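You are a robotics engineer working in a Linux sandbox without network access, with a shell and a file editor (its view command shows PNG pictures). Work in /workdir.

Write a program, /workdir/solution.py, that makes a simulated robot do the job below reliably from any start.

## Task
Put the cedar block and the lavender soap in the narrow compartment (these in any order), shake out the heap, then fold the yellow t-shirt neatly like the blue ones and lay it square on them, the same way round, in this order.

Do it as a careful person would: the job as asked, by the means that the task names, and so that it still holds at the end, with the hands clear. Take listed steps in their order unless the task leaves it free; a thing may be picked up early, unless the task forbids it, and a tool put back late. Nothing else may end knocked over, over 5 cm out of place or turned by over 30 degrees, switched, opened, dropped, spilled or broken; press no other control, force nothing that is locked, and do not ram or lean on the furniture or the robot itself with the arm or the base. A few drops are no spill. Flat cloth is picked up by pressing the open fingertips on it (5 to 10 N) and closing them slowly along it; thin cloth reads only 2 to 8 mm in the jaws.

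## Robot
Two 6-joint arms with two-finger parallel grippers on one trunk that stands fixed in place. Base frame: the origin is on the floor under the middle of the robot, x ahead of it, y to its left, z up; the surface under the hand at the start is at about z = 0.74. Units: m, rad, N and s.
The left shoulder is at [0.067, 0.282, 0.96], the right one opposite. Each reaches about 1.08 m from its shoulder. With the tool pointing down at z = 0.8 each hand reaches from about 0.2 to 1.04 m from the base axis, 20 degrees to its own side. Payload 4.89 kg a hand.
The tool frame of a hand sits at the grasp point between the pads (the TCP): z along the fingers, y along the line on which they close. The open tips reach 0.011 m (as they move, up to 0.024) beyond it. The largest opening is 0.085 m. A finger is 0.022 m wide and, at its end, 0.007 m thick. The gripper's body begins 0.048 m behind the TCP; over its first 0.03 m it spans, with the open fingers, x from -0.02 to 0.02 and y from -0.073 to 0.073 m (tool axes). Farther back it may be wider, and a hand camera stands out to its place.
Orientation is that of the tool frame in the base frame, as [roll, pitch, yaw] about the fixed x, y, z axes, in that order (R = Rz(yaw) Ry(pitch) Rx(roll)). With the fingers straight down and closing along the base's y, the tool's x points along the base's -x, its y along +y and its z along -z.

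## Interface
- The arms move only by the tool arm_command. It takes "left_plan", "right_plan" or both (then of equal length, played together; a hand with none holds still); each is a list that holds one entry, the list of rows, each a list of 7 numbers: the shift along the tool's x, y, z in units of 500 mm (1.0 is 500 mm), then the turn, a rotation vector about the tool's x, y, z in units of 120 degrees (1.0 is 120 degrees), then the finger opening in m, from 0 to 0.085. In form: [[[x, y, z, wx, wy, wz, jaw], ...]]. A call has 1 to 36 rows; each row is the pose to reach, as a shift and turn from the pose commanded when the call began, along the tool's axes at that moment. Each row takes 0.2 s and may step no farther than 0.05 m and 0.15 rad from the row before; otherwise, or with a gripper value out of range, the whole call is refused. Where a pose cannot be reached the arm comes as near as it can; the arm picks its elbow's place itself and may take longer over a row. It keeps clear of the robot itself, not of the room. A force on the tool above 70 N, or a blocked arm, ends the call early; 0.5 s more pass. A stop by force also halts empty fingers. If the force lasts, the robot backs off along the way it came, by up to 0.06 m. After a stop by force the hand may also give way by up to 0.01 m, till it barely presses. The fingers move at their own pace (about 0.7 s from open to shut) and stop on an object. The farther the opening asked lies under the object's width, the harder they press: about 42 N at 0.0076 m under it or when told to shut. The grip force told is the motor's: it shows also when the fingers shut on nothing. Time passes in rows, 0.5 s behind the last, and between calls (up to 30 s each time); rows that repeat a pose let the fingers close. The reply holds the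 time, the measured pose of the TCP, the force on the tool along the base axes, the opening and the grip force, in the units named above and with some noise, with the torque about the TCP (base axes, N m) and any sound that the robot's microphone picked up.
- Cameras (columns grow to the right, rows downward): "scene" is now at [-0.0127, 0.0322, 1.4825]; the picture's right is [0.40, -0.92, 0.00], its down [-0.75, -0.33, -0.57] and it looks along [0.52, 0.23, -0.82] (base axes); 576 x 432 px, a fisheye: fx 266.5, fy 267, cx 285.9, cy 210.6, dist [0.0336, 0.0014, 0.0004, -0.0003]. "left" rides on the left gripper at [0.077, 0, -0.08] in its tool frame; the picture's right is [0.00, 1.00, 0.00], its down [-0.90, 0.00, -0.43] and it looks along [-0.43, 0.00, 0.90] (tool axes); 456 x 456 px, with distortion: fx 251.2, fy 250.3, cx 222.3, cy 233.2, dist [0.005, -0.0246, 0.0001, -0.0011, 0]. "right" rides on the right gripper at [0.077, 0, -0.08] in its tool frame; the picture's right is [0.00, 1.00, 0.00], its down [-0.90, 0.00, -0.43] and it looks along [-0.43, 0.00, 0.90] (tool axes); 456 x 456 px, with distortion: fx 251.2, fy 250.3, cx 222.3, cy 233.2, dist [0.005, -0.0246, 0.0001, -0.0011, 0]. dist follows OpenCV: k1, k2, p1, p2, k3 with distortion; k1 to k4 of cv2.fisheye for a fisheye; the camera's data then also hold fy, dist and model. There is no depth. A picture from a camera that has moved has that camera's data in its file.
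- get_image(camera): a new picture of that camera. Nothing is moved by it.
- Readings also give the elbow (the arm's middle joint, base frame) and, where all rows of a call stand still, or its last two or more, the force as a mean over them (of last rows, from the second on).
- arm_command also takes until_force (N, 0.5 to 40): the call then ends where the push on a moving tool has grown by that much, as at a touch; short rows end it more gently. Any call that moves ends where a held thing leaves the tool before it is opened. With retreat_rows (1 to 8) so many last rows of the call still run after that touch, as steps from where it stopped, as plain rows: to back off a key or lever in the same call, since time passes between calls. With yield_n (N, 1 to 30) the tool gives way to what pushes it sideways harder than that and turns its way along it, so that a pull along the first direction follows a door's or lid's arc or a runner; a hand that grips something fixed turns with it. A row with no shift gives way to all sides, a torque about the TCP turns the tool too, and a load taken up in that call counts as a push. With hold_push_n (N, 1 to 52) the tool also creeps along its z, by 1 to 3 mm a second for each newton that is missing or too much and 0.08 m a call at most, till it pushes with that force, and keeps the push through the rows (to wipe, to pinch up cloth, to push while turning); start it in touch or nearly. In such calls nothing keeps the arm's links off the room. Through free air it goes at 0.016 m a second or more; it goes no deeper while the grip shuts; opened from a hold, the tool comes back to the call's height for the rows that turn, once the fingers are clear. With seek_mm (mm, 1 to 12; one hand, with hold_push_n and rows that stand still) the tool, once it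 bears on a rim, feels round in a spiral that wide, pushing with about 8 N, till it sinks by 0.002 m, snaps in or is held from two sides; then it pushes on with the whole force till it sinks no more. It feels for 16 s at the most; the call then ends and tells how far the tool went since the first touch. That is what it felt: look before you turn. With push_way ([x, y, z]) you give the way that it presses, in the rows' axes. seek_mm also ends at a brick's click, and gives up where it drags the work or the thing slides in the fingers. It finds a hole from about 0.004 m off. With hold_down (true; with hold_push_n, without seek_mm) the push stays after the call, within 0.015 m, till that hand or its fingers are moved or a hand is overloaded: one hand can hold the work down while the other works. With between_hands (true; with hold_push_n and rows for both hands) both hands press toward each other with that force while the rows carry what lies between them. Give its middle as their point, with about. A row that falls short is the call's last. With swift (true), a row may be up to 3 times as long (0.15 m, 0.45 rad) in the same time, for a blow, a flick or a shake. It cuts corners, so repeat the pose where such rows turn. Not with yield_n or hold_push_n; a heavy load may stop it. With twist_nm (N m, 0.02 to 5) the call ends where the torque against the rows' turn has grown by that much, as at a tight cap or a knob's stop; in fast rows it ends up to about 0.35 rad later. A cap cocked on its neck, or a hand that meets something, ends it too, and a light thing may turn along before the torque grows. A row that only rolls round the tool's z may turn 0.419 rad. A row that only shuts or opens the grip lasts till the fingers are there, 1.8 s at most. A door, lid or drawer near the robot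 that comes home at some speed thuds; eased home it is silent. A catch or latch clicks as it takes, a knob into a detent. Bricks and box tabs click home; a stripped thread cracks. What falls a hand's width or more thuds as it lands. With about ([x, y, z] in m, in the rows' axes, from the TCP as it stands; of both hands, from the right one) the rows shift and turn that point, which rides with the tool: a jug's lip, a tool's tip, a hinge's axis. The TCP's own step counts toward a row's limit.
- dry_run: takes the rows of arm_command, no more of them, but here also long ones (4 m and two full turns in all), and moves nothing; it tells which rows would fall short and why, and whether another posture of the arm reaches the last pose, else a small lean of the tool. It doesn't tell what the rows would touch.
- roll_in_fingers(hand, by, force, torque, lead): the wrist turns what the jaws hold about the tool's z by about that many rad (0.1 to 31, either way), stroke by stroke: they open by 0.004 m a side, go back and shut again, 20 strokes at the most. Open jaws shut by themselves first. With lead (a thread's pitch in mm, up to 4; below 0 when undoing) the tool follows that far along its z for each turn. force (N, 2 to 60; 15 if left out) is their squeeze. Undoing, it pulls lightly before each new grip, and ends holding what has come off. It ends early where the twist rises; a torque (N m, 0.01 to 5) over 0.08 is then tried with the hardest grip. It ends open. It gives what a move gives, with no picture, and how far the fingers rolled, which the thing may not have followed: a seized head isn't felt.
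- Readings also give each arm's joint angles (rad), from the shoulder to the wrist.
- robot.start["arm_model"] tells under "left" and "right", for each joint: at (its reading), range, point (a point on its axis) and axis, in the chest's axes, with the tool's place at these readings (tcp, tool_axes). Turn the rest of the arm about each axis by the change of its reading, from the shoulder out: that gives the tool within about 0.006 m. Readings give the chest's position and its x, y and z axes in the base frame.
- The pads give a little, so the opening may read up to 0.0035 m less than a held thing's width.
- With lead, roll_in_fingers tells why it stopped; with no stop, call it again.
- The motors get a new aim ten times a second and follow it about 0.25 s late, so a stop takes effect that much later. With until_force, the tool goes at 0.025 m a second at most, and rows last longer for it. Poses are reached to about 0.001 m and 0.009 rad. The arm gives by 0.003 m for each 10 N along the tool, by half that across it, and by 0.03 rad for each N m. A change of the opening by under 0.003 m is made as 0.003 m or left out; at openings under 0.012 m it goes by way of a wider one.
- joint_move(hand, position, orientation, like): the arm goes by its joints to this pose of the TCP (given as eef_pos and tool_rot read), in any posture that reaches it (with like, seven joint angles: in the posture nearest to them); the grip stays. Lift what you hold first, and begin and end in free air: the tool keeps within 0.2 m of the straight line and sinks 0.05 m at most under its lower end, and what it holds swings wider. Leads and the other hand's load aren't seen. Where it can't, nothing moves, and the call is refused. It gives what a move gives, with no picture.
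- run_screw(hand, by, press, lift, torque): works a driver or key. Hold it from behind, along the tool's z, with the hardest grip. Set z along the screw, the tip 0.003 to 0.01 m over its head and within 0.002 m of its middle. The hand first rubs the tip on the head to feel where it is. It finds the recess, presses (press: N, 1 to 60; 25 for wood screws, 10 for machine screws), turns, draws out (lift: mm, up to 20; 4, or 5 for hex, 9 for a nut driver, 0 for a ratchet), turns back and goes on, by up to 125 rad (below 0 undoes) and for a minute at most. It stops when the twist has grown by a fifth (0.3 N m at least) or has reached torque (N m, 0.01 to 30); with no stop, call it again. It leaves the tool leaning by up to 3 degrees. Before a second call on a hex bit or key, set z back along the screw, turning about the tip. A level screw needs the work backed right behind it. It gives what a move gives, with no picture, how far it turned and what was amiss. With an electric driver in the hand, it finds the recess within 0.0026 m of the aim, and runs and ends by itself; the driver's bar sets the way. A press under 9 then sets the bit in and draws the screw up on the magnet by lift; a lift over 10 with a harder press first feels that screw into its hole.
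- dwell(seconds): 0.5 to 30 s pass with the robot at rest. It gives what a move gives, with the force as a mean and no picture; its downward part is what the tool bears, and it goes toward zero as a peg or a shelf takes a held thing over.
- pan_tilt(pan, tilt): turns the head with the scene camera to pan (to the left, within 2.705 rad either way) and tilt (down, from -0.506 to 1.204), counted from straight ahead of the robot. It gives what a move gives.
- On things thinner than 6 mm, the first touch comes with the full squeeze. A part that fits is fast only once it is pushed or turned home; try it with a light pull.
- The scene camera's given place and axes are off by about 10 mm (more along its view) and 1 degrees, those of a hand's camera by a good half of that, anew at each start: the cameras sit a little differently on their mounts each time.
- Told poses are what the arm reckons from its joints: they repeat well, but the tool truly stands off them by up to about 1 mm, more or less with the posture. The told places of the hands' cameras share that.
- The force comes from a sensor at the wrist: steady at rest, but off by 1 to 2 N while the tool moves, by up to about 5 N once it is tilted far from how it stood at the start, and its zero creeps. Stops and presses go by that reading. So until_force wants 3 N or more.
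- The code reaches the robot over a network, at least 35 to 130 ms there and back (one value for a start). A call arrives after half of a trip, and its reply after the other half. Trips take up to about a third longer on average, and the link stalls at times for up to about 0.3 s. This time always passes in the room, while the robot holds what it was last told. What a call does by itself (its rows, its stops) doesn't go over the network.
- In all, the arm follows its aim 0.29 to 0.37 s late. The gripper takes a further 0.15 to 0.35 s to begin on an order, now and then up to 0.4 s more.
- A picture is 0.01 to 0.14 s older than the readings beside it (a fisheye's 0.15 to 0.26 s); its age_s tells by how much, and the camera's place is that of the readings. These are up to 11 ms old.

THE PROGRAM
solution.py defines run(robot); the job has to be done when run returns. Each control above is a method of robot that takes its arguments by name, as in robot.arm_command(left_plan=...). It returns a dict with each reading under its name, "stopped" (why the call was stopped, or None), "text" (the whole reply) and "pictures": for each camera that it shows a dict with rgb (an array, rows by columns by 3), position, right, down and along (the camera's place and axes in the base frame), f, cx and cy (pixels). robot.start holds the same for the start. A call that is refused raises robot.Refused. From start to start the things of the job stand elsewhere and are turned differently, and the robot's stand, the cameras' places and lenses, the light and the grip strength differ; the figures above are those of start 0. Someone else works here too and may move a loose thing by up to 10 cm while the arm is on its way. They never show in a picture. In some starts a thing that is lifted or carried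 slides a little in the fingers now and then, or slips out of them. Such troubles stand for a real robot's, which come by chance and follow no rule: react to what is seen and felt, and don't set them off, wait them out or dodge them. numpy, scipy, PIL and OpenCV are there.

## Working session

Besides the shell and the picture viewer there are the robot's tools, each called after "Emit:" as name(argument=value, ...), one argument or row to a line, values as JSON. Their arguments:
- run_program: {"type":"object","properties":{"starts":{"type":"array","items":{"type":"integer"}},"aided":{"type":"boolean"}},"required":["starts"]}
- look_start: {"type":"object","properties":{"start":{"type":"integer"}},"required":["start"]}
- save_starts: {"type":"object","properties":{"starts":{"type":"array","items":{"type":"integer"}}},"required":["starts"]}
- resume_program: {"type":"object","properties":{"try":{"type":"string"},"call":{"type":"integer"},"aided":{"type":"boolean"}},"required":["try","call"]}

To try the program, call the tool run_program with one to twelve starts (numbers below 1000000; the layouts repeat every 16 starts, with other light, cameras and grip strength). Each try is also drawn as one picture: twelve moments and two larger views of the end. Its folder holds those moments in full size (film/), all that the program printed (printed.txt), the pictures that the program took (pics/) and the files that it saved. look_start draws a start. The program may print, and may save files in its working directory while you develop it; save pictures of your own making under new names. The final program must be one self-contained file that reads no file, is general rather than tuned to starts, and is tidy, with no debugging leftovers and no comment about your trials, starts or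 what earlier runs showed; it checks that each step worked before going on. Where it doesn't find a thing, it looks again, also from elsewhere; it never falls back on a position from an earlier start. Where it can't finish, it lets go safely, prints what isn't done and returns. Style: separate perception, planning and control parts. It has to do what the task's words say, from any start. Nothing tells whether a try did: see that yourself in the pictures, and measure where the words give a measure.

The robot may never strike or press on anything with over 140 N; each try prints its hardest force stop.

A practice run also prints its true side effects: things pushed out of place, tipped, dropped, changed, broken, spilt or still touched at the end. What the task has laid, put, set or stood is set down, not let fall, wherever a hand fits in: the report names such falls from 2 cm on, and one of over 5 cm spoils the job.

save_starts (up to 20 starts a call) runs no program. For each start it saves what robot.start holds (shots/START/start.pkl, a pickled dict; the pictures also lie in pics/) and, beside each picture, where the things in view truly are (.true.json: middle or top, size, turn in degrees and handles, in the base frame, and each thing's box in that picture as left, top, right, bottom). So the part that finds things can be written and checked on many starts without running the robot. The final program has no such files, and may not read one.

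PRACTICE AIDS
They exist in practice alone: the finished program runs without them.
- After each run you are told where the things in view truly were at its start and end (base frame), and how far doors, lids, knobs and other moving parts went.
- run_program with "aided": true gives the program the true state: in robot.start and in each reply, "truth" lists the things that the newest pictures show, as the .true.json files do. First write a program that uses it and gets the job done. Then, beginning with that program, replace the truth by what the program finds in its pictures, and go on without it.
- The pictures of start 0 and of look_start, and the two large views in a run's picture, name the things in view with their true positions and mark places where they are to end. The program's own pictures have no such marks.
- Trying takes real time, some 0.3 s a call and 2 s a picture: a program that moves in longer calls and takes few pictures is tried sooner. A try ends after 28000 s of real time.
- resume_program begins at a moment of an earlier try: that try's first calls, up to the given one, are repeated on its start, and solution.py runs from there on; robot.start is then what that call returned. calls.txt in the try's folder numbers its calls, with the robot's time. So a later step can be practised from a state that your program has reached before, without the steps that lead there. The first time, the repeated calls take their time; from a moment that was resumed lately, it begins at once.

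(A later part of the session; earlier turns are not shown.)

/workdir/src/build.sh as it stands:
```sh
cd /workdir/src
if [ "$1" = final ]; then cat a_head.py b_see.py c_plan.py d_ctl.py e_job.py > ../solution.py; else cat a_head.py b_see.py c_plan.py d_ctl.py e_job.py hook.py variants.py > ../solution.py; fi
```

View /workdir/pics/s.png

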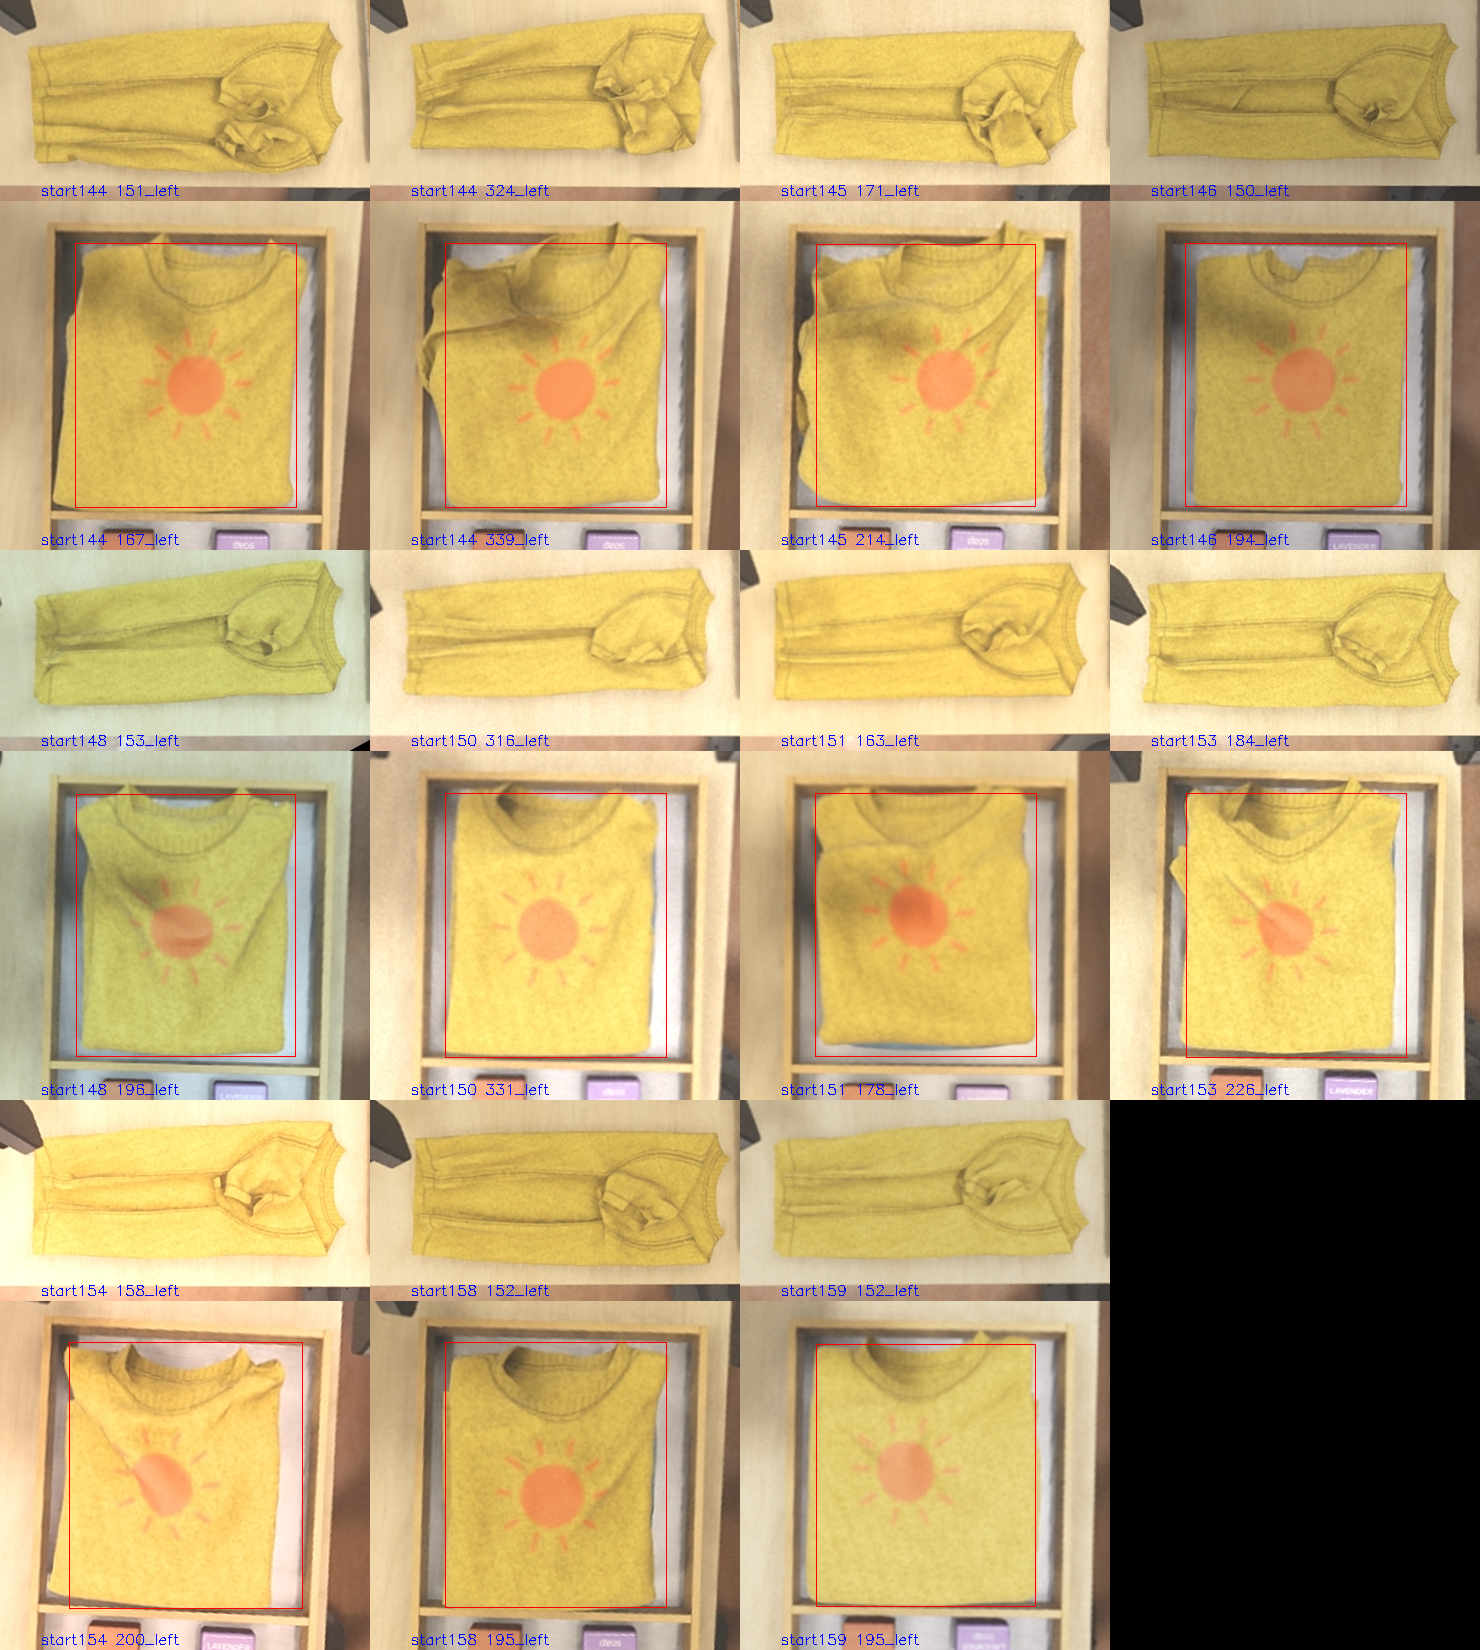

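```bash
cd /workdir/src; wc -l *.py build.sh; cat a_head.py; cat c_plan.py
```

```text
  103 a_head.py
  473 b_see.py
  565 c_plan.py
  153 d_ctl.py
  295 e_job.py
  128 hook.py
    4 variants.py
    2 build.sh
 1723 total
"""Stows two blocks in a tray, then shakes out a t-shirt, folds it and lays it on the pile.

The parts: geometry, perception (pictures to places), planning (places to hand poses),
control (hand poses to robot calls) and the job, which strings them together and checks each step.
Units are m, rad and N.
"""
import contextlib
import itertools
import math
from collections import namedtuple

import cv2
import numpy as np
from scipy.optimize import least_squares
from scipy.spatial.transform import Rotation

HANDS = ("left", "right")
UP = np.array([0.0, 0.0, 1.0])

TABLE = 0.74            # height of the table top
TRAY_FLOOR = 0.745
TRAY_RIM = 0.77
TRAY_WALL = 0.01        # thickness
PILE_TOP = 0.787
PILE_ROUNDING = 0.005   # by which its sides stand out beyond its top
BLOCK_HEIGHT = 0.02
HALF_BODY = 0.16        # half the width of the t-shirt's body
SHIRT_LENGTH = 0.42     # from its hem to the tips of its neckline
# Half its outline, along and across from the hem's middle: hem, armpit, cuff, shoulder and neck.
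HALF_SHIRT = np.array([(0, 0.155), (0.26, 0.155), (0.245, 0.19), (0.315, 0.245), (0.378, 0.16), (0.424, 0.052), (0.41, 0)])
TRIES = 4               # at each step


class Trouble(Exception):
    """A step cannot go on as planned."""


# ---------------------------------------------------------------------------------------------
# Geometry
# ---------------------------------------------------------------------------------------------

def unit(vector):
    return np.asarray(vector, float) / np.linalg.norm(vector)


def wrap(angle, period=2 * np.pi):
    return (angle + period / 2) % period - period / 2


def level(heading):
    """The level unit vector with this heading."""
    return np.array([np.cos(heading), np.sin(heading), 0.0])


def heading_of(vector):
    return np.arctan2(vector[1], vector[0])


def at_height(point, z):
    return np.array([point[0], point[1], z])


def turn(vector):
    """The matrix of a rotation vector."""
    return Rotation.from_rotvec(vector).as_matrix()


def angle_between(axes, other):
    return np.arccos(np.clip((np.sum(axes * other) - 1) / 2, -1, 1))


class Frame:
    """Level axes on the table; with a size, also the rectangle round their origin."""

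    def __init__(self, origin, angle, size=(0.0, 0.0)):
        self.origin = at_height(origin, 0.0)
        self.angle = wrap(angle)
        self.ex, self.ey = level(angle), level(angle + np.pi / 2)
        self.size = np.array(size, float)

    def at(self, x=0.0, y=0.0, z=TABLE):
        x, y = np.asarray(x)[..., None], np.asarray(y)[..., None]
        return self.origin + x * self.ex + y * self.ey + z * UP

    def local(self, points):
        return (np.asarray(points)[..., :2] - self.origin[:2]) @ np.array([self.ex[:2], self.ey[:2]]).T

    def shifted(self, x, y, angle=0.0):
        return Frame(self.at(x, y), self.angle + angle, self.size)

    def distance(self, points):
        """Distance from the rectangle's outline, negative inside."""
        beyond = np.abs(self.local(points)) - self.size / 2
        return np.linalg.norm(np.maximum(beyond, 0), axis=-1) + np.minimum(beyond.max(axis=-1), 0)

    def corners(self):
        x, y = self.size / 2
        return self.at([-x, x, x, -x], [-y, -y, y, y])


BASE = Frame((0.0, 0.0), 0.0)


# ---------------------------------------------------------------------------------------------
# Planning: the arms
# ---------------------------------------------------------------------------------------------

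# An aim places a hand by the point where its shut fingertips meet; None keeps a value as it is.
# A leg of a move maps hands to their aims.
Aim = namedtuple("Aim", "tip axes opening", defaults=(None, None, None))

TIP = 0.024             # from the TCP to the shut fingertips
OPEN = 0.085
CAMERA = np.array([0.077, 0.0, -0.08 - TIP])    # from the fingertips, in tool axes
ARM_BASE = {"left": np.array([0.06, 0.42, 0.96]), "right": np.array([0.06, -0.42, 0.96])}
SIDE = {"left": 1, "right": -1}
UPPER_ARM, FOREARM = 0.425, 0.392
ELBOW = 0.08            # radius, with a margin
STRETCH = 0.811         # the most that the two are asked to span
ROLL = 2.55             # the most that the last joint is turned for a pinch
STEP = 0.044            # of a row through free air


def tool(heading, tilt=0.0):
    """Fingers down and closing across the heading, the camera behind; tilt swings the tips ahead."""
    return turn(heading * UP) @ turn([0.0, -tilt, 0.0]) @ np.diag([-1.0, 1.0, -1.0])


def leaned(axes, toward, angle):
    """The axes with the gripper's body leaned toward a level direction."""
    return turn(unit(np.cross(UP, toward)) * angle) @ axes


def outward(hand, point):
    return unit(at_height(point - ARM_BASE[hand], 0.0))


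PARKED = {"left": Aim(np.array([0.45, 0.5, 0.98]), tool(0.0)), "right": Aim(np.array([0.44, -0.62, 0.98]), tool(0.0))}


def arm_posture(hand, tip, axes):
    """The heading of the arm's plane, and the three wrist joints from the hand backward."""
    last = tip - (TIP + 0.242) * axes[:, 2]
    offset = last - ARM_BASE[hand]
    swing = heading_of(offset) + SIDE[hand] * np.arcsin(min(1.0, 0.134 / np.hypot(*offset[:2])))
    normal = level(swing + np.pi / 2)
    middle = last - 0.1 * unit(np.cross(axes[:, 2], normal))
    return swing, (last, middle, middle + SIDE[hand] * 0.134 * normal)


def stretch(hand, tip, axes):
    return np.linalg.norm(arm_posture(hand, tip, axes)[1][2] - ARM_BASE[hand])


def within_reach(hand, tip, axes, limit=STRETCH, most=1.2):
    """The axes leaned back toward the arm's base as little as it takes to reach the point."""
    options = (leaned(axes, -outward(hand, tip), angle) for angle in np.arange(0, most, 0.008))
    shortest = (np.inf, axes)
    for option in options:
        needed = stretch(hand, tip, option)
        if needed <= limit:
            return option
        shortest = min(shortest, (needed, option), key=lambda entry: entry[0])
    return shortest[1]


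def farthest(hand, start, end, axes):
    """The point nearest to the end of a line that the hand reaches with a moderate lean."""
    for share in np.arange(1, 0, -0.02):
        tip = start + share * (end - start)
        if stretch(hand, tip, within_reach(hand, tip, axes, 0.805, 0.95)) <= 0.805:
            return tip
    return start


def lean_and_heading(hand, aim):
    """Splits an aim's axes into a lean and a heading that does not wind the last joint past its stop."""
    pivot = np.cross(aim.axes[:, 2], UP)
    lean = pivot * np.arccos(np.clip(-aim.axes[2, 2], -1, 1)) / max(np.linalg.norm(pivot), 1e-9)
    swing = arm_posture(hand, aim.tip, aim.axes)[0]
    return lean, swing + wrap(heading_of(-(turn(-lean) @ aim.axes)[:, 0]) - swing)


def blend(hand, start, end, share):
    (lean, heading), (end_lean, end_heading) = (lean_and_heading(hand, aim) for aim in (start, end))
    axes = turn(lean + share * (end_lean - lean)) @ tool(heading + share * (end_heading - heading))
    return Aim(start.tip + share * (end.tip - start.tip), axes, start.opening + share * (end.opening - start.opening))


def elbow(hand, wrist):
    span = np.clip(np.linalg.norm(wrist - ARM_BASE[hand]), 0.1, STRETCH)
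    along = unit(wrist - ARM_BASE[hand])
    ahead = (span ** 2 + UPPER_ARM ** 2 - FOREARM ** 2) / (2 * span)
    return ARM_BASE[hand] + ahead * along + np.sqrt(UPPER_ARM ** 2 - ahead ** 2) * unit(UP - along[2] * along)


def spheres(hand, aim):
    """Centres and radii of balls that cover the fingers, gripper, camera, wrist, forearm and elbow."""
    jaw = aim.opening / 2
    local = [(0, side * y, z, radius) for side in (-1, 1)
             for y, z, radius in ((jaw + 0.008, -0.045, 0.015), (0.027 + 0.4 * jaw, -0.09, 0.03))]
    local += [(0, 0, z, 0.043) for z in (-0.13, -0.175, -0.22)] + [(*CAMERA - 0.008 * UP, 0.032)]
    local = np.array(local)
    last, middle, first = arm_posture(hand, aim.tip, aim.axes)[1]
    bend = elbow(hand, first)
    arm = [last, (last + middle) / 2, middle, (middle + first) / 2, *np.linspace(first, bend, 7),
           bend + (middle - first) / 2, bend + middle - first]
    radii = np.r_[local[:, 3], [0.046] * 3, [0.06] * 2, [0.05] * 6, [ELBOW] * 2]
    return np.vstack([aim.tip + local[:, :3] @ aim.axes.T, arm]), radii


def room_between(left, right):
    """The least gap between two sets of balls."""
    return (np.linalg.norm(left[0][:, None] - right[0], axis=2) - left[1][:, None] - right[1]).min()


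def steps_between(start, end, step, most_turn):
    """Rows from one pair of aims to another, in steps no longer than these."""
    count = max(max(np.linalg.norm(end[hand].tip - start[hand].tip) / step,
                    angle_between(end[hand].axes, start[hand].axes) / most_turn) for hand in HANDS)
    shares = np.linspace(0, 1, int(count - 1e-6) + 2)[1:]
    return [{hand: blend(hand, start[hand], end[hand], share) for hand in HANDS} for share in shares]


def rows_through(start, legs, step=STEP, swift=False):
    """For both hands, the rows of aims that pass through the legs in step, leaned into reach."""
    step, most_turn = np.array([step, 0.13]) * (3 if swift else 1)
    rows, asked = [start], start
    for leg in legs:
        goal = {hand: Aim(*(old if new is None else new for old, new in zip(asked[hand], leg.get(hand, Aim()))))
                for hand in HANDS}
        for row in steps_between(asked, goal, step, most_turn):
            row = {hand: aim._replace(axes=within_reach(hand, aim.tip, aim.axes)) for hand, aim in row.items()}
            rows += steps_between(rows[-1], row, 1.01 * step, 1.08 * most_turn)
        asked = goal
    return rows[1:]


def least_room(rows):
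    return min(room_between(*(spheres(hand, row[hand]) for hand in HANDS)) for row in rows)


def free_way(start, goals):
    """Legs for empty hands: together if they stay well apart, else in the order that leaves most room."""
    alone = [{hand: aim} for hand, aim in goals.items()]
    ways = ([goals], alone, alone[::-1], [{hand: PARKED[hand] for hand in goals}, goals])
    return max(ways, key=lambda legs: round(min(least_room(rows_through(start, legs)), 0.06), 3))


def viewpoint(point, height, twist=0.0, back=0.0):
    """The left hand's aim that shows a point of the table from as nearly above as it can."""
    away = outward("left", point)
    for distance in np.arange(back, 0.6, 0.01):
        axes = leaned(tool(heading_of(away) + twist, -0.275), -away, np.arctan2(distance, height))
        tip = at_height(point, TABLE + height) - away * distance - axes @ CAMERA
        if stretch("left", tip, axes) < 0.8:
            break
    return Aim(tip, axes, OPEN)


def over_table(point, axes, opening, height):
    """The aim from which the lower edge of the open fingertips comes down on a point, along the fingers."""
    low_side = axes[:, 0] * -np.sign(axes[2, 0])
    shortfall = 0.013 * (opening / OPEN) ** 2
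    tip = at_height(point, TABLE) + (shortfall + height / axes[2, 2]) * axes[:, 2]
    tip -= 0.011 * low_side * (0.6 * min(1.0, abs(low_side[2]) / 0.2) * (1 - UP) + UP)
    return Aim(tip, axes, opening)


# A pinch closes across its heading; flipped, with the camera ahead, it costs flip_cost.
Pinch = namedtuple("Pinch", "point heading opening flip_cost", defaults=(0.5,))


def pinch_options(hand, pinch, tray):
    """Ways to hold the hand for a pinch with both fingertips level, best first."""
    options = []
    for flip, twist, tilt in itertools.product((0, 1), np.arange(-0.8, 0.81, 0.1), np.arange(-0.8, 0.81, 0.05)):
        heading = pinch.heading + twist + flip * np.pi
        aim = over_table(pinch.point, tool(heading, tilt), pinch.opening, 0.01)
        roll = wrap(heading - arm_posture(hand, aim.tip, aim.axes)[0])
        if stretch(hand, aim.tip, aim.axes) > 0.803 or abs(roll) > ROLL:
            continue
        centres, radii = spheres(hand, aim._replace(tip=aim.tip - 0.01 * UP))
        floor = np.where(tray.distance(centres) < radii, TRAY_RIM, TABLE)
        if np.all(centres[:, 2] - radii > floor + 0.003):
            cost = (twist / 0.3) ** 2 + (tilt / 0.35) ** 2 + flip * pinch.flip_cost
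            options.append((cost, aim, (centres, radii)))
    return sorted(options, key=lambda option: option[0])[:150]


def hovering(grips):
    """Aims above two grips, a little farther apart."""
    apart = unit(at_height(grips["left"].tip - grips["right"].tip, 0.0))
    return {hand: aim._replace(tip=aim.tip + 0.03 * SIDE[hand] * apart + 0.11 * UP) for hand, aim in grips.items()}


def pinch_aims(pinches, tray):
    """Aims just over the cloth for two pinches, such that the hands keep clear of each other."""
    pairs = itertools.product(*(pinch_options(hand, pinches[hand], tray) for hand in HANDS))
    for left, right in sorted(pairs, key=lambda pair: pair[0][0] + pair[1][0]):
        grips = {"left": left[1], "right": right[1]}
        if room_between(left[2], right[2]) > 0.02 and least_room([hovering(grips)]) > 0.02:
            return grips
    raise Trouble("the hands cannot reach both places on the shirt")


def untwisted(hand, held, heading):
    """Upright axes with this heading or its opposite, whichever is nearer to those of a held aim."""
    own = lean_and_heading(hand, held)[1]
    return tool(own + wrap(heading - own, np.pi))


def shifted(aims, offset):
    return {hand: aim._replace(tip=aim.tip + offset) for hand, aim in aims.items()}


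# ---------------------------------------------------------------------------------------------
# Planning: the blocks
# ---------------------------------------------------------------------------------------------

CARRY_HEIGHT = TRAY_RIM + 0.011     # of a carried block's foot
Grip = namedtuple("Grip", "room aim width offset twist")


def in_compartment(block, scene):
    return scene.compartment.distance(block.corners()).max() < 0.004


def leaves_room(block, scene):
    """Whether a block lies far enough toward an end of the compartment for another to go in."""
    return abs(scene.compartment.local(block.origin)[0]) > 0.035


def room_at(points, block, scene, others):
    """How far points of the table are from the walls and things round a block."""
    if scene.compartment.distance(block.origin) < 0:
        walls = -scene.compartment.distance(points)
    elif scene.tray.distance(block.origin) < 0:
        walls = -scene.tray.distance(points) - TRAY_WALL
    else:
        walls = scene.tray.distance(points)
    return np.min([walls] + [other.distance(points) for other in others], axis=0)


def block_grip(block, scene, others, lengthwise):
    """The grip on a block's ends, or else on its sides, that leaves the fingers most room."""
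    jaws = block if lengthwise else block.shifted(0, 0, np.pi / 2)
    width = block.size[0 if lengthwise else 1]
    opening = width + 0.014
    across, along = np.meshgrid(np.linspace(-0.012, 0.012, 5), opening / 2 + np.linspace(0, 0.013, 4))
< truncated lines 361-411 >
...TH = 0.032    # of the lower finger, from the shoulder's edge
NARROW = YAW = LEAN = 0
SPREAD = 1.04           # of the held shoulders, to keep the cloth between them straight


def shake(aims, height, strokes=3):
    """Swift legs that toss what hangs from the hands."""
    return [shifted(aims, height * UP), aims] * strokes + [aims] * 2


def next_move(outline, front_showing, done):
    """What brings the shirt nearer to lying open, smooth and face down after these moves; None once it does."""
    last = done[-1]
    since = list(itertools.takewhile(lambda move: move != "ends", done[::-1]))
    if outline.blob.area < 0.07 or outline.lies_askew() or (last in ("ends", "failed") and not outline.shows_hem()):
        return "ends"
    again = "side" if since.count("side") < 3 and since.count("failed") < 3 else "ends"
    if last in ("ends", "failed", "turn"):
        return again
    if front_showing:
        return "turn"
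    if outline.length < 0.33 or outline.width(0.12) < 0.275:
        return again
    strokes = since.index("side")
    worst = max(outline.shortfall(side) for side in (-1, 1))
    if worst < FLAT + 0.004 * strokes + 0.001 * len(done):
        if outline.neck is not None:
            return None
        if strokes:     # a tip of the neckline is tucked under, which stroking does not mend
            return again
    return "stroke" if strokes < 3 else again


def end_grips(shirt, tried, tray):
    """Aims for two ends of the shirt. Ends are passed over once they have been tried twice."""
    def times_tried(ends):
        return sum(all(math.dist(end[:2], old[:2]) < 0.06 for end, old in zip(ends, pair)) for pair in tried)

    for left, right in sorted(likely_ends(shirt), key=lambda ends: times_tried(ends) // 2):
        inward = heading_of(right - left)
        with contextlib.suppress(Trouble):
            return pinch_aims({"left": Pinch(left, inward + 0.35, 0.034, 9),
                               "right": Pinch(right, inward + np.pi + 0.1, 0.036, 9)}, tray)
    raise Trouble("the hands cannot reach two ends of the shirt")


def hang_by_ends(held):
    """The leg that holds up two ends of the heap in front of the robot."""
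    apart = min(math.dist(held["left"].tip, held["right"].tip) + 0.04, 0.3)
    return {hand: Aim(np.array([0.72, y, 1.1]), untwisted(hand, held[hand], -SIDE[hand]), 0.0)
            for hand, y in zip(HANDS, (0.29, 0.29 - apart))}


def lay_from_ends(hanging, span, tray):
    """Legs that carry the hanging shirt out over the table and draw it down flat toward the tray."""
    height, axes = TABLE + 0.3, {hand: hanging[hand].axes for hand in HANDS}
    left = farthest("left", tray.at(-0.28, -0.19, height), tray.at(-0.61, -0.05, height), axes["left"])
    for angle in np.arange(0.0, 1.3, 0.02):
        right = left + span * level(tray.angle + np.pi / 2 - angle)
        if stretch("right", right, within_reach("right", right, axes["right"], 0.805, 0.95)) <= 0.805:
            break
    out = {hand: Aim(tip, within_reach(hand, tip, axes[hand], 0.805, 0.95), 0.0)
           for hand, tip in zip(HANDS, (left, right))}
    home = {hand: Aim(tray.at(-0.28, -0.18, LAID) + along * level(tray.angle + 1.336), axes[hand], 0.0)
            for hand, along in zip(HANDS, (0, span))}
    legs = [shifted(out, 0.04 * UP), shifted(out, 0.02 * UP), out, out]
    for share in np.linspace(0, 1, 13)[1:]:
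        z = LAID + (height - LAID) * (1 - share) ** 1.3
        swerve = 0.03 * np.sin(np.pi * share ** 2.5) * tray.ey      # draws the near sleeve clear of the body
        legs.append({hand: Aim(at_height(blend(hand, out[hand], home[hand], share ** 1.3).tip + swerve, z),
                               blend(hand, out[hand], home[hand], share).axes) for hand in HANDS})
    return legs


def hem_pinch(outline, side):
    """A pinch on one side as near to the hem as that side lies straight."""
    flank = outline.flank(side)
    x = next((x for x in np.arange(0.03, 0.1, 0.005) if side * (flank - outline.side(x - 0.008, side)) < 0.012), 0.1)
    return Pinch(outline.frame.at(x, outline.side(x, side) - side * 0.012), outline.frame.angle + np.pi, 0.04, 9)


class SideHold:
    """The shirt held up by its near side, the left hand at the hem and the right one on the sleeve's top edge.

    While the collar part lies folded back over the body, that edge is turned toward the hem,
    and the right hand turns it back.
    """

    X = -0.555                  # of the left hand, along the table's edge
    HEIGHT = TABLE + 0.3        # at which the far side touches the table
    RISE = 0.055                # of the sleeve above the hem while the shirt is laid down

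    def __init__(self, outline, edge):
        self.edge = edge
        folded = outline.top(outline.flank(-1) + 0.12) < 0.315
        upper = edge.local(some(outline.blob.cells[outline.x > 0.17]))
        cuff = upper[np.argmin(upper[:, 1])]
        y = cuff[1] + 0.025
        lane = some(upper[(np.abs(upper[:, 1] - y) < 0.003) & (np.abs(upper[:, 0] - cuff[0]) < 0.08), 0])
        x = min(lane.min() + 0.013, lane.mean()) if folded else max(lane.max() - 0.013, lane.mean())
        self.pinches = {"left": hem_pinch(outline, -1),
                        "right": Pinch(edge.at(x, y), outline.frame.angle + np.pi, 0.032, 9)}
        self.axes = {"left": tool(edge.angle + np.pi - 0.58),
                     "right": tool(edge.angle + np.pi - (2.58 if folded else 0.18))}
        line = (edge.at(self.X, y, self.HEIGHT) for y in (0.03, 0.41))
        self.out = edge.local(farthest("left", *line, self.axes["left"]))[1]

    def hang(self):
        """The leg that holds the side up slack, the hem higher so that the collar part falls open."""
        tips = {"left": self.edge.at(-0.48, 0.02, 1.27), "right": self.edge.at(-0.26, 0.02, 1.16)}
        return {hand: Aim(tips[hand], within_reach(hand, tips[hand] + 0.1 * UP, self.axes[hand], 0.805), 0.0)
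                for hand in HANDS}

    def leg(self, span, y, z, rise=0.0, lead=0.0):
        run = np.sqrt(span ** 2 - rise ** 2 - lead ** 2)
        return {"left": Aim(self.edge.at(self.X, y, z), self.axes["left"]),
                "right": Aim(self.edge.at(self.X + run, y + lead, z + rise), self.axes["right"])}

    def lay(self, span):
        """Legs that carry the shirt out over the table and draw it down flat toward the near edge."""
        home = max(0.04, self.out - 0.33)
        # The far sleeve hangs lowest: it must be on its way toward the edge when it meets the table.
        legs = [self.leg(span, 0.1, self.HEIGHT + 0.14, self.RISE)]
        legs += [self.leg(span, self.out, self.HEIGHT + 0.12 * share, self.RISE, 0.1 * share)
                 for share in (1, 1, 1, 0.75, 0.5, 0.25)]
        return legs + [self.leg(span, home + (self.out - home) * aloft, LAID + (self.HEIGHT - LAID) * aloft,
                                self.RISE * aloft, (0.04 - home) * (1 - aloft)) for aloft in np.linspace(1, 0, 11)]

    def lay_turned(self, span):
        """Legs that draw the shirt down away from the near edge, which brings its other face on top."""
        path = [(0.04, 0.44)] * 4 + [(0.09, 0.35), (0.16, 0.27), (self.out - 0.03, 0.1), (self.out, 0.03)]
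        return [self.leg(span, y, TABLE + height, self.RISE * height / 0.44) for y, height in path]


def smoothing_stroke(outline, edge):
    """Where to press on the hem and on the shoulder that lags behind, and how to slide them apart."""
    frame, axis = outline.frame, outline.axis()
    side = max((-1, 1), key=outline.shortfall)
    lanes = axis + side * np.arange(-0.04, 0.1, 0.004)
    tops = np.array([outline.lane(y).max() for y in lanes])
    hidden = np.cumsum(np.r_[np.zeros(3), tops[:-3] - tops[3:] > 0.018]) > 0      # past a step, the edge is a fold's
    y = lanes[np.argmax(np.where(hidden, -1, tops + 0.7 * side * (lanes - axis)))] - side * 0.008
    hem, top = outline.lane(axis + side * 0.08, -1.0).min(), outline.lane(y).max()
    presses = {"left": Pinch(frame.at(hem + 0.014, axis + side * 0.08), frame.angle + np.pi, 0.04),
               "right": Pinch(frame.at(top - 0.012, y), frame.angle + np.pi, 0.004, 9)}
    length = max(full_length(y - axis) - (top - hem), outline.shortfall(side) / 2) + 0.01
    ahead = np.clip(-0.178 - edge.local(presses["right"].point)[0], 0, length)
    return presses, {"left": (ahead - length) * frame.ex, "right": ahead * frame.ex}


def set_cloth_down(aims, holding, scene):
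    """Legs that lower cloth to the table. What hangs high is drawn out toward the side of the hand that has it."""
    held = np.mean([aims[hand].tip for hand in holding], axis=0)
    down = (TABLE + 0.025 - min(aim.tip[2] for aim in aims.values())) * UP
    if held[2] < TABLE + 0.2 and scene.tray.distance(held) > 0.05:
        return [shifted(aims, down)]
    toward = sum(SIDE[hand] for hand in holding) * 0.14 * level(scene.edge.angle - 2.0)
    over = scene.edge.at(-0.32, 0.24, held[2]) - held
    return [shifted(aims, over - toward), shifted(aims, over + toward + down)]


def fold_at(x):
    return np.interp(x, (0, 0.41), FOLD_AT)


def flap_pinches(outline, side):
    """Pinches on one side's hem and sleeve, and where in the cloth (along, across) they will hold it."""
    out = side * outline.y
    sleeve = out[(out > HALF_BODY + 0.005) & (outline.x > 0.22)]
    sleeve_y = max(0.15, np.percentile(sleeve, 97) - 0.018 if len(sleeve) > 30 else 0)
    sleeve_x = np.median(outline.lane(side * sleeve_y, 0.22)) + 0.008
    pinches = {"left": hem_pinch(outline, side)._replace(flip_cost=0.5),
               "right": Pinch(outline.frame.at(sleeve_x, side * sleeve_y), outline.frame.angle + np.pi, 0.04)}
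    hem_x = outline.frame.local(pinches["left"].point)[0]
    return pinches, {"left": (hem_x, HALF_BODY - 0.012), "right": (sleeve_x, sleeve_y)}


def fold_line_on_edge(outline, edge):
    """The shirt's axes once it is drawn near, so that its far side comes within reach."""
    x = min(np.clip(-0.595, *(edge.local(outline.frame.origin)[0] + np.array([0, 0.04]))), -0.165 - outline.length)
    return edge.shifted(x, 0.008 + FOLD_AT[1])


def fold_flap(grips, places, frame, side):
    """Legs that bring one held side to its place in these axes, and legs that then turn it over."""
    inward = -side * frame.ey
    held = {hand: (x, y - abs(grips[hand].axes[:, 1] @ inward) * grips[hand].opening / 2)
            for hand, (x, y) in places.items()}
    draw = [{hand: Aim(frame.at(x, side * y, TABLE + 0.018)) for hand, (x, y) in held.items()}]
    over = []
    for share in np.linspace(0, 1, 9)[1:]:
        leg = {}
        for hand, (x, y) in held.items():
            radius = y - fold_at(x)
            y = fold_at(x) + (radius - 0.008 * share) * np.cos(share * np.pi)
            z = TABLE + 0.016 + 0.008 * share * (hand == "right") + 0.75 * radius * np.sin(share * np.pi)
            rolled = grips[hand]._replace(axes=leaned(untwisted(hand, grips[hand], frame.angle), inward, 0.6))
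            leg[hand] = Aim(frame.at(x, side * y, z), blend(hand, grips[hand], rolled, share).axes)
        over.append(leg)
    return draw, over


def facing(hand, across, roll=0.0):
    """Axes for holding the shoulders: cameras outward, bodies a little apart and rolled toward the back."""
    upright = tool(across + np.pi * (hand == "right"))
    return leaned(leaned(upright, -SIDE[hand] * level(across), 0.1), level(across + np.pi / 2), roll)


class Strip:
    """The shirt with both sides folded in, and the way to fold it in two onto the pile.

    The hands take it by its upper corners and let it hang. They draw its lower half over the pile
    from the far end to the near one, and turn the upper half back, which brings the front on top.
    """

    def __init__(self, outline):
        self.frame = outline.frame
        self.across = outline.frame.angle + np.pi / 2
        lanes = np.array([outline.side(outline.length - 0.06, side) - side * 0.014 for side in (-1, 1)])
        tops = np.array([outline.top(y) for y in lanes]) - CORNER_DEPTH
        self.grips = {hand: over_table(self.frame.at(x + CORNER_OPENING / 2, y), facing(hand, self.across),
                                       CORNER_OPENING, 0.009) for hand, x, y in zip(HANDS, tops, lanes)}
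        # Hanging pulls out the wrinkles that shorten the strip and that make part of the corners' difference.
        self.hanging = tops.mean() + SHIRT_LENGTH - outline.length
        self.held = dict(zip(HANDS, zip((tops - tops.mean()) / 2, SPREAD * lanes)))

    def hold(self, middle, across, lying=0.0, slack=0.0):
        """The leg that holds the corners square about a point, the cloth hanging (0) or lying (1)."""
        along = unit((1 - lying) * UP + lying * level(across + np.pi / 2))
        return {hand: Aim(middle + x * along + y * (1 - slack * NARROW) * level(across),
                          leaned(facing(hand, across - SIDE[hand] * slack * YAW, 0.0), level(across + np.pi / 2), 0.6 * lying) if not LEAN else
                          leaned(facing(hand, across, 0.6 * lying), -SIDE[hand] * level(across), LEAN * slack))
                for hand, (x, y) in self.held.items()}

    def hang(self, pile):
        height = PILE_TOP + self.hanging + 0.07
        lifted, over = self.frame.at(self.hanging - 0.05, 0, height), pile.at(0, pile.size[1] / 2, height)
        legs = [shifted({hand: grip._replace(opening=None) for hand, grip in self.grips.items()}, 0.03 * UP),
                self.hold(at_height(lifted, 1.0), self.across)]
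        legs += [self.hold(lifted + share * (over - lifted), self.across + share * wrap(pile.angle - self.across))
                 for share in np.linspace(0, 1, 15)]
        return legs + legs[-1:] * 5

    def lay_lower_half(self, pile):
        half = pile.size[1] / 2
        path = np.linspace((half, self.hanging + 0.07), (0.247 - self.hanging - half, 0.19), 17)
        return [self.hold(pile.at(0, y, PILE_TOP + height), pile.angle) for y, height in path]

    def lay_upper_half(self, pile):
        path = [(-0.47, 0.2), (-0.26, 0.203), (-0.05, 0.202), (0.155, 0.194), (0.335, 0.181), (0.515, 0.161),
                (0.67, 0.137), (0.8, 0.108), (0.9, 0.079), (0.97, 0.05), (1.0, 0.024)]
        half, run = pile.size[1] / 2, pile.size[1] + 0.002 - CORNER_DEPTH
        return [self.hold(pile.at(0, share * run - half, PILE_TOP + height), pile.angle, max(share, 0),
                          np.interp(share, (-0.47, 0, 0.7, 0.98), (0, 1, 1, 0)))
                for share, height in path]


def packet_grips(packet, pile):
    """Aims for two places side by side on the shirt where it lies on the pile."""
    x, y = pile.local(packet.cells).T
    on_pile = pile.distance(packet.cells) < -0.012
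    grips = {}
    for hand in HANDS:
        nearest = np.argmin(np.hypot(x + 0.075 * SIDE[hand], y - 0.08) + ~on_pile)
        grips[hand] = over_table(packet.cells[nearest], facing(hand, pile.angle), 0.04, 0.0)
    return shifted(grips, (PILE_TOP + 0.02 - TABLE) * UP)
```

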